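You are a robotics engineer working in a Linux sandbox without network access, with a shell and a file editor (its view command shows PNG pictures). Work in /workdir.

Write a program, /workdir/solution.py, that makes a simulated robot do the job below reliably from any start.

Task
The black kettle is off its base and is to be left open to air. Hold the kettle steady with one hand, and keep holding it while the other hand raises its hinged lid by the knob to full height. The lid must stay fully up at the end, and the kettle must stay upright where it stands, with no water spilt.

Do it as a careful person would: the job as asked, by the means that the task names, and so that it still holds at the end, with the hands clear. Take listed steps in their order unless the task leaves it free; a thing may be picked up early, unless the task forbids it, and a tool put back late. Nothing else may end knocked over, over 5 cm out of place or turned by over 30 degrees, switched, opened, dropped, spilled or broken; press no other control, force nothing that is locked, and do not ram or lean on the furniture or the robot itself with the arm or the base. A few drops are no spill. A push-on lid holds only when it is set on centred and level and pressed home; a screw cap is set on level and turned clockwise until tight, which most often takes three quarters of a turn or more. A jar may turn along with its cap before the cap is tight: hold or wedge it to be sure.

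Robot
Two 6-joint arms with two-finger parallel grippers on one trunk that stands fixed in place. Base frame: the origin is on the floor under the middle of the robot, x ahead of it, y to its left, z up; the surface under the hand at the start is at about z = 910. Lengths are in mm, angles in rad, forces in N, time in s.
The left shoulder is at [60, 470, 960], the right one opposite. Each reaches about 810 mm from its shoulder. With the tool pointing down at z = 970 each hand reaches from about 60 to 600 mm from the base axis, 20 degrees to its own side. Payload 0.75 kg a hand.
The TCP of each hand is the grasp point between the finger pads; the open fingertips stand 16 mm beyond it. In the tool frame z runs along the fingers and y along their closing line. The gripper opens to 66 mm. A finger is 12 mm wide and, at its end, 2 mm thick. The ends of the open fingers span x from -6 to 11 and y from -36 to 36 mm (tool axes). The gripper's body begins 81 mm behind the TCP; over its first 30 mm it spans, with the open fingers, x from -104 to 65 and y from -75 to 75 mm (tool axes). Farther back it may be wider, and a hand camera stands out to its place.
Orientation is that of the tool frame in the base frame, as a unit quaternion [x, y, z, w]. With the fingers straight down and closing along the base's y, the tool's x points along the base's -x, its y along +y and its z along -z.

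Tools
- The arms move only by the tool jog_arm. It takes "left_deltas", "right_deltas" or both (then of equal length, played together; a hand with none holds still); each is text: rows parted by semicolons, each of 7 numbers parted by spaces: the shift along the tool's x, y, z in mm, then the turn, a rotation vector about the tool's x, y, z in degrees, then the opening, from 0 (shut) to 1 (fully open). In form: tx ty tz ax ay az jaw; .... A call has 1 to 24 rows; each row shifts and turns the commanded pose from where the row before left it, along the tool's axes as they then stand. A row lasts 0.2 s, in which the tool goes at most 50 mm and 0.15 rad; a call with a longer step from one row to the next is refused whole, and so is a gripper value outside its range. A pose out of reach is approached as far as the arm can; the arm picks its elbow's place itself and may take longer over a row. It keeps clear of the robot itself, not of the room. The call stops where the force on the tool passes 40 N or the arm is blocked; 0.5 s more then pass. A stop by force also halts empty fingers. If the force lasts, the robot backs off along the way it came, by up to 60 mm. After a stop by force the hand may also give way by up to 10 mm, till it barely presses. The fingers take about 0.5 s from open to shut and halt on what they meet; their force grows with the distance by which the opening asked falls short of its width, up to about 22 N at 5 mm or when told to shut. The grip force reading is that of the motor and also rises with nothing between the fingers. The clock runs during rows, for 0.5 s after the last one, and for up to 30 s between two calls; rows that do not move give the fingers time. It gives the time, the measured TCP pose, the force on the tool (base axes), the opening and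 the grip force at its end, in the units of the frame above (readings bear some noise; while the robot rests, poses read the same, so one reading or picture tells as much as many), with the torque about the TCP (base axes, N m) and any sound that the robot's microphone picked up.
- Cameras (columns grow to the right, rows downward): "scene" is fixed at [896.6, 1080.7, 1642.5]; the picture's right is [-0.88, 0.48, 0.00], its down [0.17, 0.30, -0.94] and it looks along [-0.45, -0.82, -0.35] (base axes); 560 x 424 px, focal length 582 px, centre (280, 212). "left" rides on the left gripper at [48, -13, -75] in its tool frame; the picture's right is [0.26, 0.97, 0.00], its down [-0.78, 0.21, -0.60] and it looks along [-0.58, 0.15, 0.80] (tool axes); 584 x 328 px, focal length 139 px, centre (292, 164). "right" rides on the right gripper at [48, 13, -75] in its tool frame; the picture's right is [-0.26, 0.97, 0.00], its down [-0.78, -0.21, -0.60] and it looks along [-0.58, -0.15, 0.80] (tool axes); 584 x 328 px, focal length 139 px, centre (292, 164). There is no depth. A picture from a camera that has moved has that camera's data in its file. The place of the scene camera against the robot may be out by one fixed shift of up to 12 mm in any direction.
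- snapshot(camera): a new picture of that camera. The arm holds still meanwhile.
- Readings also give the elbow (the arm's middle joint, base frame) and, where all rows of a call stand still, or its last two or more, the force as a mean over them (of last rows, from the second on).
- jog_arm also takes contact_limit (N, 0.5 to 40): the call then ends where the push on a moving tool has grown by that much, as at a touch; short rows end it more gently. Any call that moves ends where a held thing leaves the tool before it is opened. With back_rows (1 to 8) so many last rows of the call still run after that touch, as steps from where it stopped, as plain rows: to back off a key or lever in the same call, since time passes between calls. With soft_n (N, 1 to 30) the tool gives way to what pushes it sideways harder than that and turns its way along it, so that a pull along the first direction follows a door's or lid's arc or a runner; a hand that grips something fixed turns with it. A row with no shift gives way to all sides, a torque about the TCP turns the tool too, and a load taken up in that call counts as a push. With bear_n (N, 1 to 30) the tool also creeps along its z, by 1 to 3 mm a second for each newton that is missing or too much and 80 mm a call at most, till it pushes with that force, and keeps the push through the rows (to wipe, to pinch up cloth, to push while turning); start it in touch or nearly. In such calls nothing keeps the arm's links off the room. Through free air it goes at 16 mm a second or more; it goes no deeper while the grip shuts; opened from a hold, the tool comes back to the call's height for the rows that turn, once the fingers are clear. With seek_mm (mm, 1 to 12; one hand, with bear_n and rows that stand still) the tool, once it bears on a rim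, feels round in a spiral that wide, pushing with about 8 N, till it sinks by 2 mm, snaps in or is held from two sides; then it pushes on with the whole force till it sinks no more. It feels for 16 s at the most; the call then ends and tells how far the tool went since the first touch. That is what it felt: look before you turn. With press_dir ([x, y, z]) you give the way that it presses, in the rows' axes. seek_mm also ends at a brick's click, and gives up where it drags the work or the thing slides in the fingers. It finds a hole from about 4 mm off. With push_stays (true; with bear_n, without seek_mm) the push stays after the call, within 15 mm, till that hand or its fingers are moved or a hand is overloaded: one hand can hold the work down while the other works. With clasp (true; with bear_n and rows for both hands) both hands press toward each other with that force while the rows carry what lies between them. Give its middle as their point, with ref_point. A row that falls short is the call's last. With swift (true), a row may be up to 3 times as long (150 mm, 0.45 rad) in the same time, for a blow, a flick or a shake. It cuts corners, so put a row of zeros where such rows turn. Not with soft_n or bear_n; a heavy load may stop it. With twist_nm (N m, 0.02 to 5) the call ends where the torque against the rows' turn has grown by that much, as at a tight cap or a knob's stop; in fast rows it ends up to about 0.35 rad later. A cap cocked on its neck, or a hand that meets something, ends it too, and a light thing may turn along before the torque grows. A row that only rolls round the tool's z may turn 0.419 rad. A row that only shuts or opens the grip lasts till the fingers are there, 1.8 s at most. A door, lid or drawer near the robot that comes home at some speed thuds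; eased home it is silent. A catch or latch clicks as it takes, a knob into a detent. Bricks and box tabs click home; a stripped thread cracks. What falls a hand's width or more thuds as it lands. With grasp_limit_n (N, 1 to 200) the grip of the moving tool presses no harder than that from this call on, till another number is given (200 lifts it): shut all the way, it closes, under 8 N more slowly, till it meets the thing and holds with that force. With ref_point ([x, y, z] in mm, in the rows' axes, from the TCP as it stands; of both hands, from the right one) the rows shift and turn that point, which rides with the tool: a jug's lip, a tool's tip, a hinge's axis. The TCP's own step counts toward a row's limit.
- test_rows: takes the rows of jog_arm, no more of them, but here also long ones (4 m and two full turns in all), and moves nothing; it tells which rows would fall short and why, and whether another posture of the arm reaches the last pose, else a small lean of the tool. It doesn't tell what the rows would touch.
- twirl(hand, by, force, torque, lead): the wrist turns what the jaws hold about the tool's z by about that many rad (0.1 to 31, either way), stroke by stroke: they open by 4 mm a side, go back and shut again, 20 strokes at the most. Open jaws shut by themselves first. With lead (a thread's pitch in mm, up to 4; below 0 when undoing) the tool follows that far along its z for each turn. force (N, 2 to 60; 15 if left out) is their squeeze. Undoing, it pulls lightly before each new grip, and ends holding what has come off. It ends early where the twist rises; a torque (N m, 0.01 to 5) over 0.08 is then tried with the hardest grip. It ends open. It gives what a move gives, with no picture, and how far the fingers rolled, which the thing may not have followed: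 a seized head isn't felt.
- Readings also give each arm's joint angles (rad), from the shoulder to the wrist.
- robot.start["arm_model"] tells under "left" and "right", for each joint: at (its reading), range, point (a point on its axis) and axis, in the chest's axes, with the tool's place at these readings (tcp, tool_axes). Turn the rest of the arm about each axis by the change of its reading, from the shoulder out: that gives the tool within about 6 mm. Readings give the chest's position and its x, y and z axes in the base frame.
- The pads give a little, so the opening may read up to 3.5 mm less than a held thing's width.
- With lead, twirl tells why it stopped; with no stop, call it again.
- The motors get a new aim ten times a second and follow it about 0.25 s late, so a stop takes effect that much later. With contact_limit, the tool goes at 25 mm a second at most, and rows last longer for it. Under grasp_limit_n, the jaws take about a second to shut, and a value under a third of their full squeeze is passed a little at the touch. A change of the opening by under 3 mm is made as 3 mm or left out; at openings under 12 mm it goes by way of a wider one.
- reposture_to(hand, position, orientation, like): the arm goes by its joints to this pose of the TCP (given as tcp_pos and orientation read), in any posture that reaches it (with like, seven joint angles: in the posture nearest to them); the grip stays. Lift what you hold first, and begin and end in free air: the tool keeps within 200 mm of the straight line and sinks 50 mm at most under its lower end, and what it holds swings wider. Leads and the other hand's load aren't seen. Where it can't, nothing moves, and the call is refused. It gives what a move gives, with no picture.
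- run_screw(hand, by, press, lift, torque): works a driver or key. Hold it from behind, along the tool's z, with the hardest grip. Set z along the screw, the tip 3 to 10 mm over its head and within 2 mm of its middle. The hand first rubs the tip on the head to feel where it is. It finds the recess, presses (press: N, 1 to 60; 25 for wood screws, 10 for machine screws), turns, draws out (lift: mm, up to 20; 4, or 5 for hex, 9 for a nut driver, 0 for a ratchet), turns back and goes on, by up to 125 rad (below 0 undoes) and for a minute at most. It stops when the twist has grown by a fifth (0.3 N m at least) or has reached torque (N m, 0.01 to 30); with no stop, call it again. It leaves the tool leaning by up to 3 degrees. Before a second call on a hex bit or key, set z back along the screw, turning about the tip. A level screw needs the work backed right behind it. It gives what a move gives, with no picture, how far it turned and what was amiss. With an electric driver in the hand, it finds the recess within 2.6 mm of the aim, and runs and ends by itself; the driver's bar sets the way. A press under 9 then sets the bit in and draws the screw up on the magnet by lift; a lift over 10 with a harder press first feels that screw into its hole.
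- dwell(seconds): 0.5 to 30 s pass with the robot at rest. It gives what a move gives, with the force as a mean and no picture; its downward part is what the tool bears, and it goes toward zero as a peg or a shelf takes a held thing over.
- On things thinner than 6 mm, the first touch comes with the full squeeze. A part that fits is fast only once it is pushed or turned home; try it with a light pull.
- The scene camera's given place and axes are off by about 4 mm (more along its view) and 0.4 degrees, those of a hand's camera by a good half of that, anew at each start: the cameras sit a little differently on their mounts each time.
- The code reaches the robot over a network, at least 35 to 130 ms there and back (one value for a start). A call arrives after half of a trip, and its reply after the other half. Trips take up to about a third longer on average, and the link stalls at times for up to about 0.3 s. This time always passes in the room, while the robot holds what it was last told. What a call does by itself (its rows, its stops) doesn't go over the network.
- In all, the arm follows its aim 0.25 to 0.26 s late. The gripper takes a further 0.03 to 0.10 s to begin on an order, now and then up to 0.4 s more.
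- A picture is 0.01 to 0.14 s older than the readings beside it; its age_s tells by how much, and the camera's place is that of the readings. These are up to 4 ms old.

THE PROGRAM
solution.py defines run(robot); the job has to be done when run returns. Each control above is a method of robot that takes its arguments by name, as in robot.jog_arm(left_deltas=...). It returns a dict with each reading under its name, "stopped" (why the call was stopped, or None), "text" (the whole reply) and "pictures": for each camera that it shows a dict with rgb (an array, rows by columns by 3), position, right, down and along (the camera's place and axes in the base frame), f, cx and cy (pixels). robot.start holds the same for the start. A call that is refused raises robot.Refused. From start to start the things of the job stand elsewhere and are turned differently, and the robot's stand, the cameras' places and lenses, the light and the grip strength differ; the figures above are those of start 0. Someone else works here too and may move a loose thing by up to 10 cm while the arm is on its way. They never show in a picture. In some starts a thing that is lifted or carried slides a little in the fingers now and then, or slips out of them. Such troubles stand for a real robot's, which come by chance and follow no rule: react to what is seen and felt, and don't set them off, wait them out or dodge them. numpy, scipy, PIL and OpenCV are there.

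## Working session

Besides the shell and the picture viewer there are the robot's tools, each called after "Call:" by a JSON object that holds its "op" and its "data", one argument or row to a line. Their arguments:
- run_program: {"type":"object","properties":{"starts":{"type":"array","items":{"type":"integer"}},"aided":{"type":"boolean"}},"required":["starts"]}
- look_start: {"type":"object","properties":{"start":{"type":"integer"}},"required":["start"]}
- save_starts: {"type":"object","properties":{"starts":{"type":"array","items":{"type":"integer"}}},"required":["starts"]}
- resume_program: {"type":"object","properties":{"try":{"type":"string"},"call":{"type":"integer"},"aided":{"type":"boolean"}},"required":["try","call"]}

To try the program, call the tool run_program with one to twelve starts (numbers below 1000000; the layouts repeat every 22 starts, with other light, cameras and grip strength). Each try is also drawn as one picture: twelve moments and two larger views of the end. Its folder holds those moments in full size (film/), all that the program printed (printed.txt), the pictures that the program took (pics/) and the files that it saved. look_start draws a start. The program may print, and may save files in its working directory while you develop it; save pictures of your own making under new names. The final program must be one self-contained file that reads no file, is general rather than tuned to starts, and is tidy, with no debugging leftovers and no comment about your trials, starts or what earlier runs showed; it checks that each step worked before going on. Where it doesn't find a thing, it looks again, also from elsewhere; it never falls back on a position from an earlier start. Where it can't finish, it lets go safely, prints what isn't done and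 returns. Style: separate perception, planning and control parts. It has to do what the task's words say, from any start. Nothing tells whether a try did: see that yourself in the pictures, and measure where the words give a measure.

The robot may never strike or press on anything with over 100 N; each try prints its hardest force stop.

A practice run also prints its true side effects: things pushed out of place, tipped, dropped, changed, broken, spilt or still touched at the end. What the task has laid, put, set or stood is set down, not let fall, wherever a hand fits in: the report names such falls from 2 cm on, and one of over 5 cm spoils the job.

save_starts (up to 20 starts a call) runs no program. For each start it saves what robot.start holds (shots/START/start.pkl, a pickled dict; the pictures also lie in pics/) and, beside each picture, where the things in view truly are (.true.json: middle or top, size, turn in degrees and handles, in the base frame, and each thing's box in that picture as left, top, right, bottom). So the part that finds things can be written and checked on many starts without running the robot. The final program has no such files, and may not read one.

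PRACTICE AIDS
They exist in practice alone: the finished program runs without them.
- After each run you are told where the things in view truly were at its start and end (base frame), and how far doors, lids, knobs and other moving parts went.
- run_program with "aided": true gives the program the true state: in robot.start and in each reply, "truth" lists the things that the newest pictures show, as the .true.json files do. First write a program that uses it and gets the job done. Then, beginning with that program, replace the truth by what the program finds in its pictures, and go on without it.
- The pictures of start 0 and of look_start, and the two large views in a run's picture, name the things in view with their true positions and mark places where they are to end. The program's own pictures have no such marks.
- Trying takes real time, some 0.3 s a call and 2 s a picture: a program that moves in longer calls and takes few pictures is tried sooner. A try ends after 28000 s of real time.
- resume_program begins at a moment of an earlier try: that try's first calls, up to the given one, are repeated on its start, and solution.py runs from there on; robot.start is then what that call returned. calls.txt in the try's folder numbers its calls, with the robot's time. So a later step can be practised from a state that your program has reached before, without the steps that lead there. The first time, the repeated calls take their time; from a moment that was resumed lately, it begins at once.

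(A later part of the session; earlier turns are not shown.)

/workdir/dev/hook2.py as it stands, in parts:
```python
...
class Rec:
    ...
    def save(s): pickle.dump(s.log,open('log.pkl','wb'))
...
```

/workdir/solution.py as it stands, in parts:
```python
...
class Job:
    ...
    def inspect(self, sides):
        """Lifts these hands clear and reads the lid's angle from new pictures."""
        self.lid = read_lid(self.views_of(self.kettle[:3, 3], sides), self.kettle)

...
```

View /workdir/runs/032_start96/film.png

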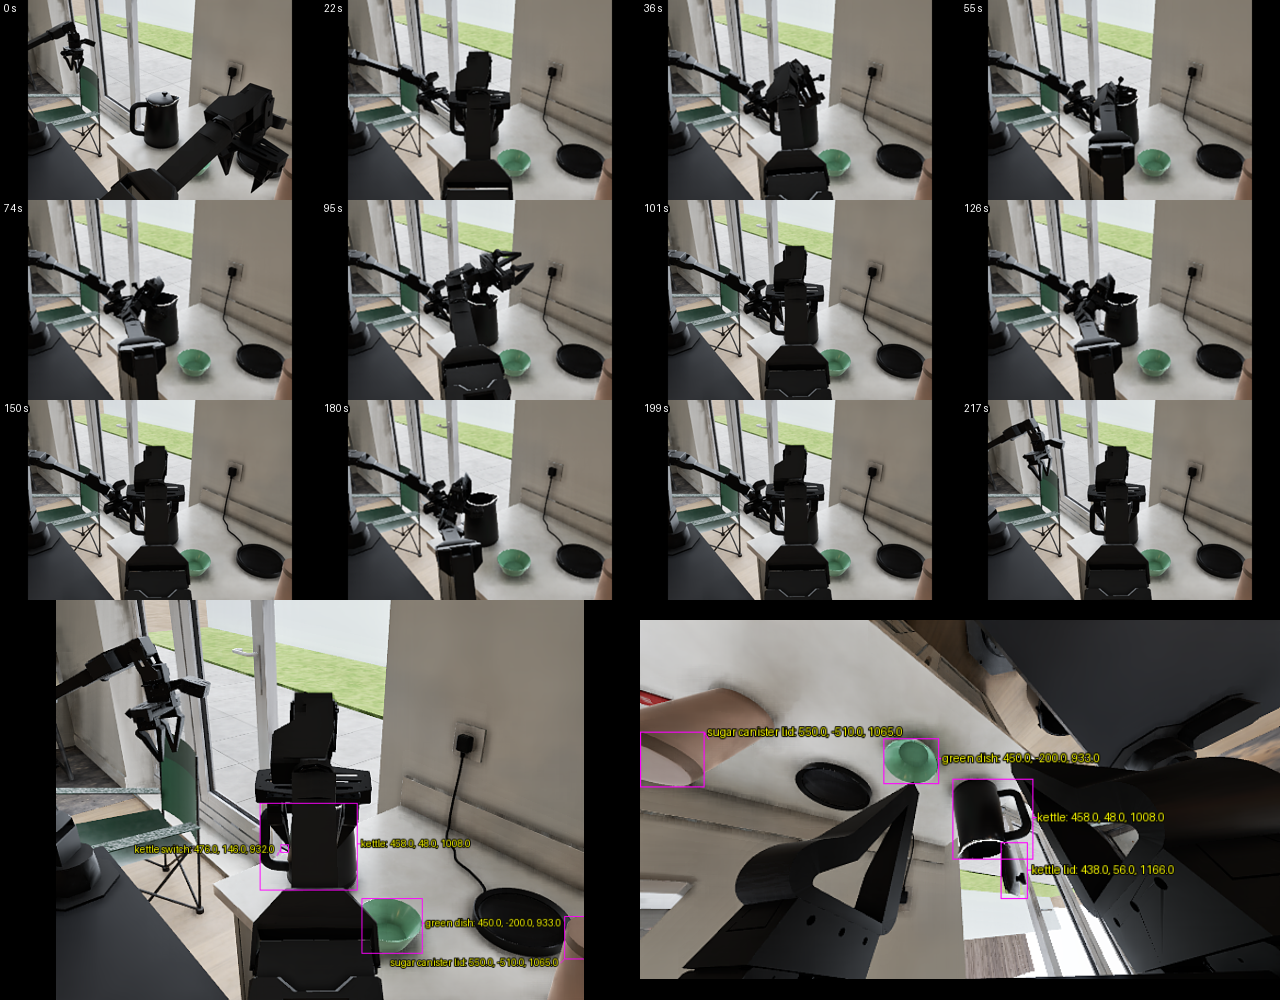

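```bash
cd /workdir && wc -l solution.py src/* && cat src/e_job.py
```

```text
  1206 solution.py
   166 src/a_geom.py
   402 src/b_see.py
   260 src/c_plan.py
   141 src/d_ctl.py
   237 src/e_job.py
  2412 total
class Grasp:
    """One hand's work at one part of the kettle.

    The arm's readings are off by some degrees, so the hand goes by the kettle's pose as its own camera sees it.
    """

    def __init__(self, hand, grip, kettle, lid):
        self.hand, self.grip, self.kettle, self.lid = hand, grip, kettle, lid
        self.part = grip.part
        self.engaged = False

    @property
    def holds(self):
        return self.hand.jaw == 0 and self.part.widths[0] < self.hand.width < self.part.widths[1]

    def target(self, back):
        return self.kettle @ self.grip.at(back, self.lid)

    def believe(self, sighting, least_share):
        """Takes over the kettle's pose from a sighting, unless that shows that the kettle has been moved."""
        distance, angle = apart(sighting.pose, self.kettle)
        if sighting.share < least_share or distance > 60 or angle > 20:
            raise Failed(f"the {self.hand.side} hand does not see the kettle where it stood")
        self.kettle, self.lid = sighting.pose, sighting.lid

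    def step_in(self, back, least_share, offset=2.0, reaches=(7, 5, 3, 2)):
        """Goes to this far back from the grip and looks again."""
        hand = self.hand
        hand.settle(self.target(back), 3.0 if back else 2.0, tries=1 if back else 2)
        self.believe(track(hand.rig.look(hand.side), self.kettle, self.lid, hand.pose, offset, reaches), least_share)

    def take(self, partner, missed):
        """Comes to the part by sight, clear of the partner's grip, and shuts the fingers on it."""
        hand = self.hand
        hand.travel(hover_pose(hand.arm, self.grip, self.kettle, self.lid), self.kettle, self.lid)
        self.believe(find_again(hand.rig.look(hand.side), self.kettle, self.lid), 0.5)
        self.grip = revise(hand.arm, self.grip, self.kettle, partner, missed)
        hand.travel(self.target(STANDOFF), self.kettle, self.lid)
        self.step_in(STANDOFF, 0.45, offset=3.0, reaches=(10, 7, 5, 3, 2))
        self.engaged = True
        hand.set_jaw(self.part.opening)
        self.step_in(NEAR, 0.36)
        if self.part is SPOUT_PART:
            hand.settle(self.target(NEAR - 6), 2.5, tries=2)
        free_sag = hand.sag
        self.step_in(0.0, 0.0)
        hand.settle(self.target(0.0), 2.0, tries=1)
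        hand.set_jaw(0.0)
        hand.sag = free_sag
        hand.relax()
        if not self.holds:
            raise Failed(f"the {hand.side} hand missed the {self.part.name}")

    def leave(self):
        """Takes the load off, opens the fingers and draws back without brushing the kettle."""
        if not self.engaged:
            return
        hand, opening = self.hand, self.part.opening
        if self.part is KNOB_PART:
            outward, way = (self.kettle @ lid_pose(self.lid))[:3, 2], OFF_KNOB
        else:
            outward, way = np.zeros(3), ((0.0, STANDOFF),)
        if self.part is SPOUT_PART and self.lid > LID_STAYS:
            opening = 56.0
        hand.relax(3 * outward)
        start = hand.pose
        hand.set_jaw(opening)
        for rise, back in way:
            hand.follow([shift(*rise * outward) @ start @ shift(z=-back)], 8.0)
        hand.set_jaw(JAW_MAX)
        self.engaged = False


class Raise:
    """The swing of the lid by the hand that has its knob, while the other hand keeps its hold.

    The hand may twist on the knob while the catch holds; from then on the lid turns as the hand does.
    """

    def __init__(self, lifter, holder):
        self.lifter, self.holder = lifter, holder
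        self.on_lid = np.linalg.inv(lifter.kettle @ lid_pose(lifter.lid)) @ lifter.hand.pose
        self.twist = 0.0

    def lead(self, angle, effort=0):
        """Leads the knob to its place at a lid angle; False if the robot stopped on the way.

        An effort adds a pull that leans away from the holding hand, so that the kettle does not tip about it.
        """
        pull = shift(*effort * EFFORT_STEP * np.array([self.holder.part.lean, 0.0, 1.0]))
        twist = shift(*KNOB) @ turn(1, self.twist) @ shift(*-KNOB)
        target = self.lifter.kettle @ pull @ lid_pose(angle) @ twist @ self.on_lid
        return self.lifter.hand.follow([target], 5.0, pull=np.zeros(3))

    def step(self, angle, effort=0):
        """One checked step; returns the lid's angle as told by the hand's travel and by its turn."""
        lifter = self.lifter
        moved = self.lead(angle, effort)
        if not lifter.holds:
            raise Failed("the knob slipped out of the fingers")
        if not (moved and self.holder.holds):
            self.lower()
            raise Failed("the kettle is no longer held" if moved else "the lid does not give")
        return swing_of(np.linalg.inv(lifter.kettle) @ lifter.hand.pose @ np.linalg.inv(self.on_lid))

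    def comes(self, start, effort=0):
        """Whether the lid rises at a pull; this low on the arc, the hand's travel tells its angle and the twist."""
        self.lifter.lid, turned = self.step(start + FIRST_RISE, effort)
        self.twist = turned - self.lifter.lid
        return self.lifter.lid > start + FIRST_RISE / 2

    def unlatch(self):
        """Pulls a little harder each time, till the lid comes and then goes on at an easy pull.

        The arms and the kettle give a little too, so one rise alone does not show that the catch has let go.
        """
        start = self.lifter.lid
        for effort in range(EFFORTS):
            if self.comes(start, effort) and self.comes(self.lifter.lid):
                return
            turned = self.lifter.lid + self.twist
            self.twist = turned + EFFORT_TURN - (start + FIRST_RISE)
        raise Failed("the lid's catch does not give")

    def up_to(self, goal):
        """Swings the lid toward a goal a little past its stop."""
        lifter = self.lifter
        if lifter.lid < LID_STAYS:
            self.unlatch()
        for angle in (*LID_STEPS[LID_STEPS > lifter.lid], goal):
            lifter.lid = self.step(angle)[1] - self.twist
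        if lifter.lid < LID_STAYS:
            self.lower()
            raise Failed("the lid did not reach its stop")

    def lower(self):
        """Eases a lid down that would otherwise fall."""
        lifter = self.lifter
        if LID_AJAR < lifter.lid < LID_STAYS:
            for angle in (*LID_STEPS[LID_STEPS < lifter.lid][::-1], LID_AJAR):
                self.lead(angle)
            lifter.lid = LID_AJAR


class Job:
    """The steps of the job, and what is known of the kettle between them."""

    def __init__(self, robot):
        self.rig = Rig(robot)
        self.kettle, self.lid = None, 0.0
        self.pulled, self.overshoot = False, OVERSHOOT
        self.grasps, self.missed = [], []
        self.lookouts = cycle(LOOKOUTS)

    @property
    def lid_is_up(self):
        return self.lid >= LID_UP

    def views_of(self, place, sides, distance=300.0):
        """Pictures of a place from these hands, lifted clear, and from the fixed camera."""
        for hand in map(self.rig.hands.get, sides):
            hand.travel(lookout_pose(hand.arm, place, distance), self.kettle, self.lid)
        return [self.rig.look(camera) for camera in (*sides, "scene")]

    def survey(self):
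        """Finds the kettle; where the pictures leave it open, the hands look again from elsewhere."""
        lids = (LID_AJAR, LID_OPEN) if self.pulled else (0.0,)
        for x, y, distance in islice(self.lookouts, len(LOOKOUTS)):
            sightings = vote([search(view, lids) for view in self.views_of(np.array([x, y]), SIDES, distance)])
            if sightings:
                self.kettle, self.lid = mean_pose(sightings), lid_angle(sightings)
                return
        raise Failed("the kettle was not found")

    def inspect(self, sides):
        """Lifts these hands clear and reads the lid's angle from new pictures."""
        self.lid = read_lid(self.views_of(self.kettle[:3, 3], sides), self.kettle)

    def take(self, grip, partner):
        grasp = Grasp(self.rig.hands[grip.side], grip, self.kettle, self.lid)
        self.grasps.append(grasp)
        grasp.take(partner, self.missed)
        return grasp

    def note(self, trouble):
        """Tells what did not work, and remembers the grip that was being tried."""
        print(f"Trouble: {trouble}.")
        self.missed += [grasp.grip for grasp in self.grasps[-1:]]

    def pull_lid(self, lift, holder):
        """Takes the knob, raises the lid, lets go and looks whether it stays up.

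        If a whole swing leaves the lid short, the next one aims farther past the stop.
        """
        try:
            lifter = self.take(lift, holder.grip)
            self.pulled, self.lid = True, LID_OPEN
            Raise(lifter, holder).up_to(LID_OPEN + self.overshoot)
            self.overshoot = min(self.overshoot + OVERSHOOT, 3 * OVERSHOOT)
        except Failed as trouble:
            self.note(trouble)
        self.grasps.pop().leave()
        self.inspect([lift.side])
        holder.lid = self.lid

    def open_kettle(self):
        """Holds the kettle while the other hand raises the lid, then lets go and looks at the result."""
        hold, lift = plan_job(self.rig.arms, self.kettle, self.missed)
        holder = self.take(hold, lift)
        self.kettle = upright(holder.kettle)
        for _ in range(PULLS):
            self.pull_lid(lift, holder)
            if self.lid_is_up or not holder.holds:
                break
        self.let_go()
        self.inspect(SIDES)
        if not self.lid_is_up:
            raise Failed("the lid is not fully up")

    def let_go(self):
        while self.grasps:
            self.grasps.pop().leave()


def run(robot):
    job = Job(robot)
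    for _ in range(ATTEMPTS):
        try:
            job.survey()
            if not job.lid_is_up:
                job.open_kettle()
            print("Done: the kettle stands upright with its lid fully up, and the hands are clear.")
            return
        except (Failed, robot.Refused) as trouble:
            job.note(trouble)
            job.let_go()
    print("Not done: the kettle's lid was not seen to stay fully up. Both hands have let go.")
```

```bash
cd /workdir && grep -n "LID_UP\|LID_STAYS\|LID_OPEN\|OVERSHOOT\|PULLS" src/a_geom.py src/b_see.py src/c_plan.py src/d_ctl.py && sed -n '/^def read_lid/,/^def /p;/^def lid_angle/,/^def /p;/^def find_again/,/^def /p' src/b_see.py && sed -n '/^class View/,/^def /p' src/b_see.py && cat runs/032_start96/pics/072_right.json && python3 - <<'E'
from PIL import Image
names=['072_right','077_right','103_right','108_right','132_right','143_right']
W=Image.new('RGB',(584*2,328*3))
for i,n in enumerate(names):
    W.paste(Image.open(f'runs/032_start96/pics/{n}.png').convert('RGB'),(584*(i%2),328*(i//2)))
W.save('/tmp/s96.png')
E
ls dev
```

```text
src/a_geom.py:102:LID_AJAR, LID_STAYS, LID_UP, LID_OPEN = np.radians([3, 73, 79.5, 82])
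src/b_see.py:363:    if sightings[0].lid < LID_STAYS:
src/b_see.py:367:    return min(np.average(angles, weights=np.exp((scores - np.max(scores)) / 3)), LID_OPEN)
src/b_see.py:396:    best = max(([find_again(view, kettle, lid) for view in views] for lid in (LID_AJAR, LID_OPEN)), key=total)
src/c_plan.py:164:        stages += [(lid, 0, 0) for lid in np.linspace(0, LID_OPEN, 9)[1:]]
src/c_plan.py:165:        stages += [(LID_OPEN, *step) for step in OFF_KNOB]
src/d_ctl.py:5:ATTEMPTS, PULLS = 5, 3
src/d_ctl.py:10:FIRST_RISE, OVERSHOOT = np.radians([6, 4])
def lid_angle(sightings):
    """The angle of the lid that fits some agreeing sightings best."""
    if sightings[0].lid < LID_STAYS:
        return sightings[0].lid
    angles = np.radians(np.arange(64, 91, 2))
    scores = [total(fit(s.view, s.pose, angle, (3, 2, 2)) for s in sightings) for angle in angles]
    return min(np.average(angles, weights=np.exp((scores - np.max(scores)) / 3)), LID_OPEN)


def find_again(view, kettle, lid):
def find_again(view, kettle, lid):
    """The kettle in a new picture, near where another camera saw it; a lid that was ajar may have shut."""
    information = doubt(kettle, view.eye, view.tilt, view.offset, slide=12, yaw=5)

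    def merit(sighting):
        change = difference(sighting.pose, kettle, MIDDLE)
        return sighting.score + 50 * sighting.share - min(change @ information @ change, 20)

    starts = [scan(view, kettle @ turn(2, np.radians(yaw)), lid, (reach,) * 3, OUTER_PARTS)[1]
              for yaw, reach in ((-12, 50), (-6, 20), (0, 50), (6, 20), (12, 50))]
    starts.append(align(view, kettle, kettle, information, lid, (16, 16, 14)))
    best = max((fit(view, pose, lid, (10, 7, 5, 3, 3, 2)) for pose in starts), key=merit)
    ray = unit(carry(best.pose, MIDDLE[None])[0] - view.eye)
    starts = [best.pose, shift(*12 * ray) @ best.pose, shift(*-12 * ray) @ best.pose,
              *best.pose @ turn(2, np.radians([-8, 8]))]
    lids = (lid, 0.0) if lid == LID_AJAR else (lid,)
    return max([best] + [fit(view, pose, angle, (7, 5, 3, 2)) for pose, angle in product(starts, lids)], key=merit)


def track(view, kettle, lid, tool, offset, reaches):
def read_lid(views, kettle):
    """The angle of the lid in some pictures of a kettle that stands upright at about this pose."""
    best = max(([find_again(view, kettle, lid) for view in views] for lid in (LID_AJAR, LID_OPEN)), key=total)
    sightings = [s for s in best if s.score > LEAST_SCORE and s.share > 0.5]
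    if not sightings:
        raise Failed("the kettle is not to be seen in its place")
    return max(lid_angle(sightings), LID_AJAR)


class View:
    """A picture with its camera, and a mask of the pixels that the robot does not cover.

    The camera's pose is in doubt by a tilt (degrees) and an offset.
    """

    def __init__(self, picture, tilt=3.5, offset=5.0):
        self.tilt, self.offset = tilt, offset
        self.eye = np.array(picture["position"], float)
        self.axes = np.array([picture["right"], picture["down"], picture["along"]], float)
        self.focal = picture["f"]
        self.centre = np.array([picture["cx"], picture["cy"]]) - 0.5
        grey = np.asarray(picture["rgb"], np.float32).mean(2) / 255
        self.tone = cv2.GaussianBlur(np.sqrt(grey + 0.01), (0, 0), 0.7)
        self.free = np.ones(grey.shape, np.float32)

    @cached_property
    def edge_maps(self):
        """For each of 16 directions, how far each pixel speaks for the edge of a dark thing near it."""
        slopes = np.stack([cv2.Sobel(self.tone, -1, 1, 0), cv2.Sobel(self.tone, -1, 0, 1)], -1) / 8
        dark = np.clip((0.8 - cv2.erode(self.tone, np.ones((5, 5)))) / 0.2, 0, 1) * self.free
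        maps = []
        for direction in circle(16)[:, :2]:
            slope = slopes @ direction
            edge = dark * np.clip(slope / 0.05, 0, 1) * (slope > 0.9 * np.linalg.norm(slopes, axis=-1))
            maps.append(self.free * (cv2.GaussianBlur(cv2.dilate(edge, np.ones((3, 3))), (0, 0), 1.2) - 0.25))
        return np.pad(maps, ((0, 0), (1, 1), (1, 1)))

    def project(self, points):
        local = (points - self.eye) @ self.axes.T
        return self.centre + self.focal * local[..., :2] / np.maximum(local[..., 2:], 1.0)

    def sample(self, image, pixels):
        grid = pixels.astype(np.float32).reshape(-1, pixels.shape[-2], 2)
        return cv2.remap(image, grid, None, cv2.INTER_LINEAR).reshape(pixels.shape[:-1])

    def across(self, pixels, normals, offsets):
        """Brightness along the normals through some pixels, and where it is not covered."""
        line = pixels[:, None] + normals[:, None] * offsets[:, None]
        along = normals[:, None, ::-1] * [1, -1]
        tone = sum(self.sample(self.tone, line + k * along) for k in (-1, 0, 1)) / 3
        return tone, self.sample(self.free, line) > 0.99

    def cover(self, points, margin):
        """Masks the hull of these points, widened by a margin in pixels."""
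        hull = cv2.convexHull(np.clip(self.project(points), -4000, 4000).round().astype(np.int32))
        cv2.fillConvexPoly(self.free, hull, 0.0)
        cv2.polylines(self.free, [hull], True, 0.0, 2 * margin + 1)

    def cover_fingers(self, tool, opening, margin):
        for finger in finger_corners(opening):
            for near, far in zip(finger, finger[1:]):
                self.cover(carry(tool, np.vstack([near, far])), margin)

    def cover_spheres(self, centres, radii):
        ball = unit(np.array(list(product((-1, -0.4, 0.4, 1), repeat=3))))
        for centre, radius in zip(centres, radii):
            if (centre - self.eye) @ self.axes[2] > radius:
                self.cover(centre + (radius + 8) * ball, 1)


def circle(count):
{"position": [217.3, -246.3, 1265.3], "right": [-0.5962, 0.8009, 0.0561], "down": [0.56, 0.3648, 0.7438], "along": [0.5753, 0.4748, -0.666], "f": 138.8, "cx": 292.0, "cy": 164.0, "age_s": 0.052}__pycache__
b1.py
b10.py
b11.py
b2.py
b3.py
b4.py
b5.py
b6.py
b7.py
b8.py
b9.py
bench.py
bench0.py
calib.py
exp1.py
exp2.py
exp3.py
exp4.py
exp5.py
exp6.py
exp7.py
exp8.py
final_v1.py
final_v2.py
finger_lines.pkl
fz.py
hook.py
hook2.py
hook3.py
hook4.py
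hook5.py
hook6.py
kin.py
lib.py
list.py
m.png
mk.sh
mk2.sh
mont.py
mount.py
pics.py
shape.pkl
sheet0.png
sheet1.png
src_v1
src_v2
t1.py
t10.py
t11.py
t12.py
t13.py
t14.py
t15.py
t16.py
t17.py
t18.py
t19.py
t2.py
t20.py
t21.py
t22.py
t23.py
t24.py
t25.py
t26.py
t27.py
t28.py
t29.py
t3.py
t30.py
t4.py
t5.py
t6.py
t7.py
t8.py
t9.py
takes.pkl
tk.py
tl.py
tp.py
tr2.py
tr3.py
trj.py
trk.py
variants.json
vis0.py
zoom.png
zoom.py
```

View /tmp/s96.png

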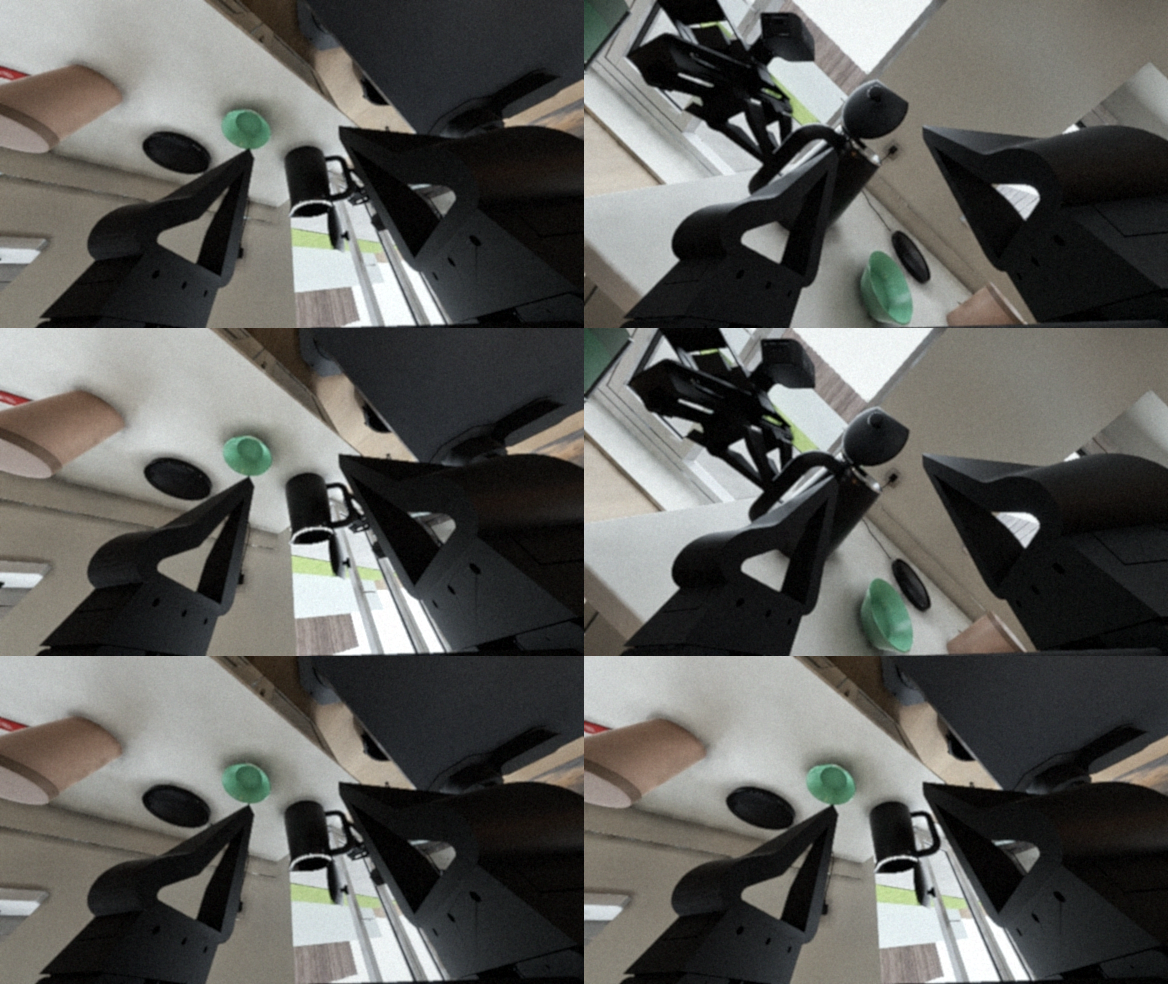

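```bash
cd /workdir && cmp solution.py dev/final_v2.py && cat > /tmp/read96.py <<'E'
import json, sys, numpy as np
from PIL import Image
sys.path.insert(0,'/workdir/dev')
import final_v2 as S
import inspect
print(inspect.getsource(S.Rig))
E
python3 /tmp/read96.py; printf 'def run(robot):\n    robot.dwell(seconds=0.5)\n' > solution.py
```

```text
class Rig:
    """The robot with its latest readings."""

    def __init__(self, robot):
        self.robot = robot
        self.readings = robot.start
        self.hands = {side: Hand(self, side) for side in SIDES}
        self.arms = {side: hand.arm for side, hand in self.hands.items()}

    def look(self, camera):
        """A new picture, with the arms masked in it."""
        picture = self.robot.snapshot(camera=camera)["pictures"][camera]
        if camera in self.hands:
            view = View(picture)
            view.eye += self.hands[camera].pose[:3, :3] @ self.hands[camera].mount
        else:
            view = View(picture, tilt=0.5, offset=8.0)
        for side, hand in self.hands.items():
            view.cover_fingers(hand.pose, hand.width, 2)
            if side != camera:
                view.cover_spheres(*hand.spheres)
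        return view

    def other(self, hand):
        return self.hands[SIDES[hand.side == SIDES[0]]]
```

Call:
{"op": "resume_program", "data": {
  "try": "032_start96",
  "call": 59
}}

```text
start 96: the program ran to its end; ended at 102 s after 1 calls; force stops 0; side effects: kettle is still touched; picture: runs/033_start96/film.png
truly, at the start (base frame, mm): kettle middle [455.0, 42.0, 1008.0], turned 153.0 degrees; kettle lid middle [480.0, 29.0, 1109.0], turned to -0.0 degrees (shut 0.0, open 82.0); sugar canister lid middle [550.0, -510.0, 1065.0], turned -90.0 degrees; sugar canister middle [550.0, -510.0, 990.0], turned -90.0 degrees; green dish middle [450.0, -200.0, 933.0], turned -90.0 degrees; kettle switch middle [478.0, 139.0, 932.0], turned to -0.0 degrees (shut 0.0, open 14.0); plastic packer middle [610.0, -650.0, 912.0], turned -80.0 degrees
truly, at the end (base frame, mm): kettle middle [458.0, 48.0, 1008.0], turned 156.0 degrees; kettle lid middle [438.0, 56.0, 1166.0], turned to 81.8 degrees (shut 0.0, open 82.0); kettle switch middle [476.0, 146.0, 932.0], turned to 0.0 degrees (shut 0.0, open 14.0); green dish middle [450.0, -200.0, 933.0], turned -90.0 degrees; sugar canister lid middle [550.0, -510.0, 1065.0], turned -90.0 degrees
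truly, parts that move: kettle lid turns from 0 (shut) to 82 (open) degrees: -0 at the start, -0 to 82 on the way, 81.8 at the end; kettle switch turns from 0 (shut) to 14 (open) degrees: -0 at the start, -0 to -0 on the way, 0 at the end
```

```bash
cd /workdir && cp dev/final_v2.py solution.py && md5sum solution.py runs/032_start96/solution.py runs/031_start77/solution.py && python3 -c "import solution; print(solution.run)" && grep -nE "truth|pickle|open\(" solution.py; for d in runs/03[12]_start*; do echo "$d $(wc -l < $d/calls.txt) $(md5sum < $d/solution.py | cut -c1-8) $(tr '\n' ' ' < $d/printed.txt | cut -c1-40)"; done
```

```text
191d6ece9b523c1e79c9d0969db0d3d2  solution.py
191d6ece9b523c1e79c9d0969db0d3d2  runs/032_start96/solution.py
191d6ece9b523c1e79c9d0969db0d3d2  runs/031_start77/solution.py
<function run at 0x7fda66111e40>
runs/031_start77 61 191d6ece Done: the kettle stands upright with its
runs/031_start78 62 191d6ece Done: the kettle stands upright with its
runs/031_start79 66 191d6ece Done: the kettle stands upright with its
runs/031_start80 59 191d6ece Done: the kettle stands upright with its
runs/031_start81 62 191d6ece Done: the kettle stands upright with its
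runs/031_start82 62 191d6ece Done: the kettle stands upright with its
runs/031_start83 61 191d6ece Done: the kettle stands upright with its
runs/031_start84 65 191d6ece Done: the kettle stands upright with its
runs/031_start85 63 191d6ece Done: the kettle stands upright with its
runs/031_start86 59 191d6ece Done: the kettle stands upright with its
runs/031_start87 60 191d6ece Done: the kettle stands upright with its
runs/032_start88 64 191d6ece Done: the kettle stands upright with its
runs/032_start89 62 191d6ece Done: the kettle stands upright with its
runs/032_start90 62 191d6ece Done: the kettle stands upright with its
runs/032_start91 63 191d6ece Done: the kettle stands upright with its
runs/032_start92 64 191d6ece Done: the kettle stands upright with its
runs/032_start93 65 191d6ece Done: the kettle stands upright with its
runs/032_start94 65 191d6ece Done: the kettle stands upright with its
runs/032_start95 64 191d6ece Done: the kettle stands upright with its
runs/032_start96 120 191d6ece Done: the kettle stands upright with its
runs/032_start97 63 191d6ece Done: the kettle stands upright with its
runs/032_start98 64 191d6ece Done: the kettle stands upright with its
```

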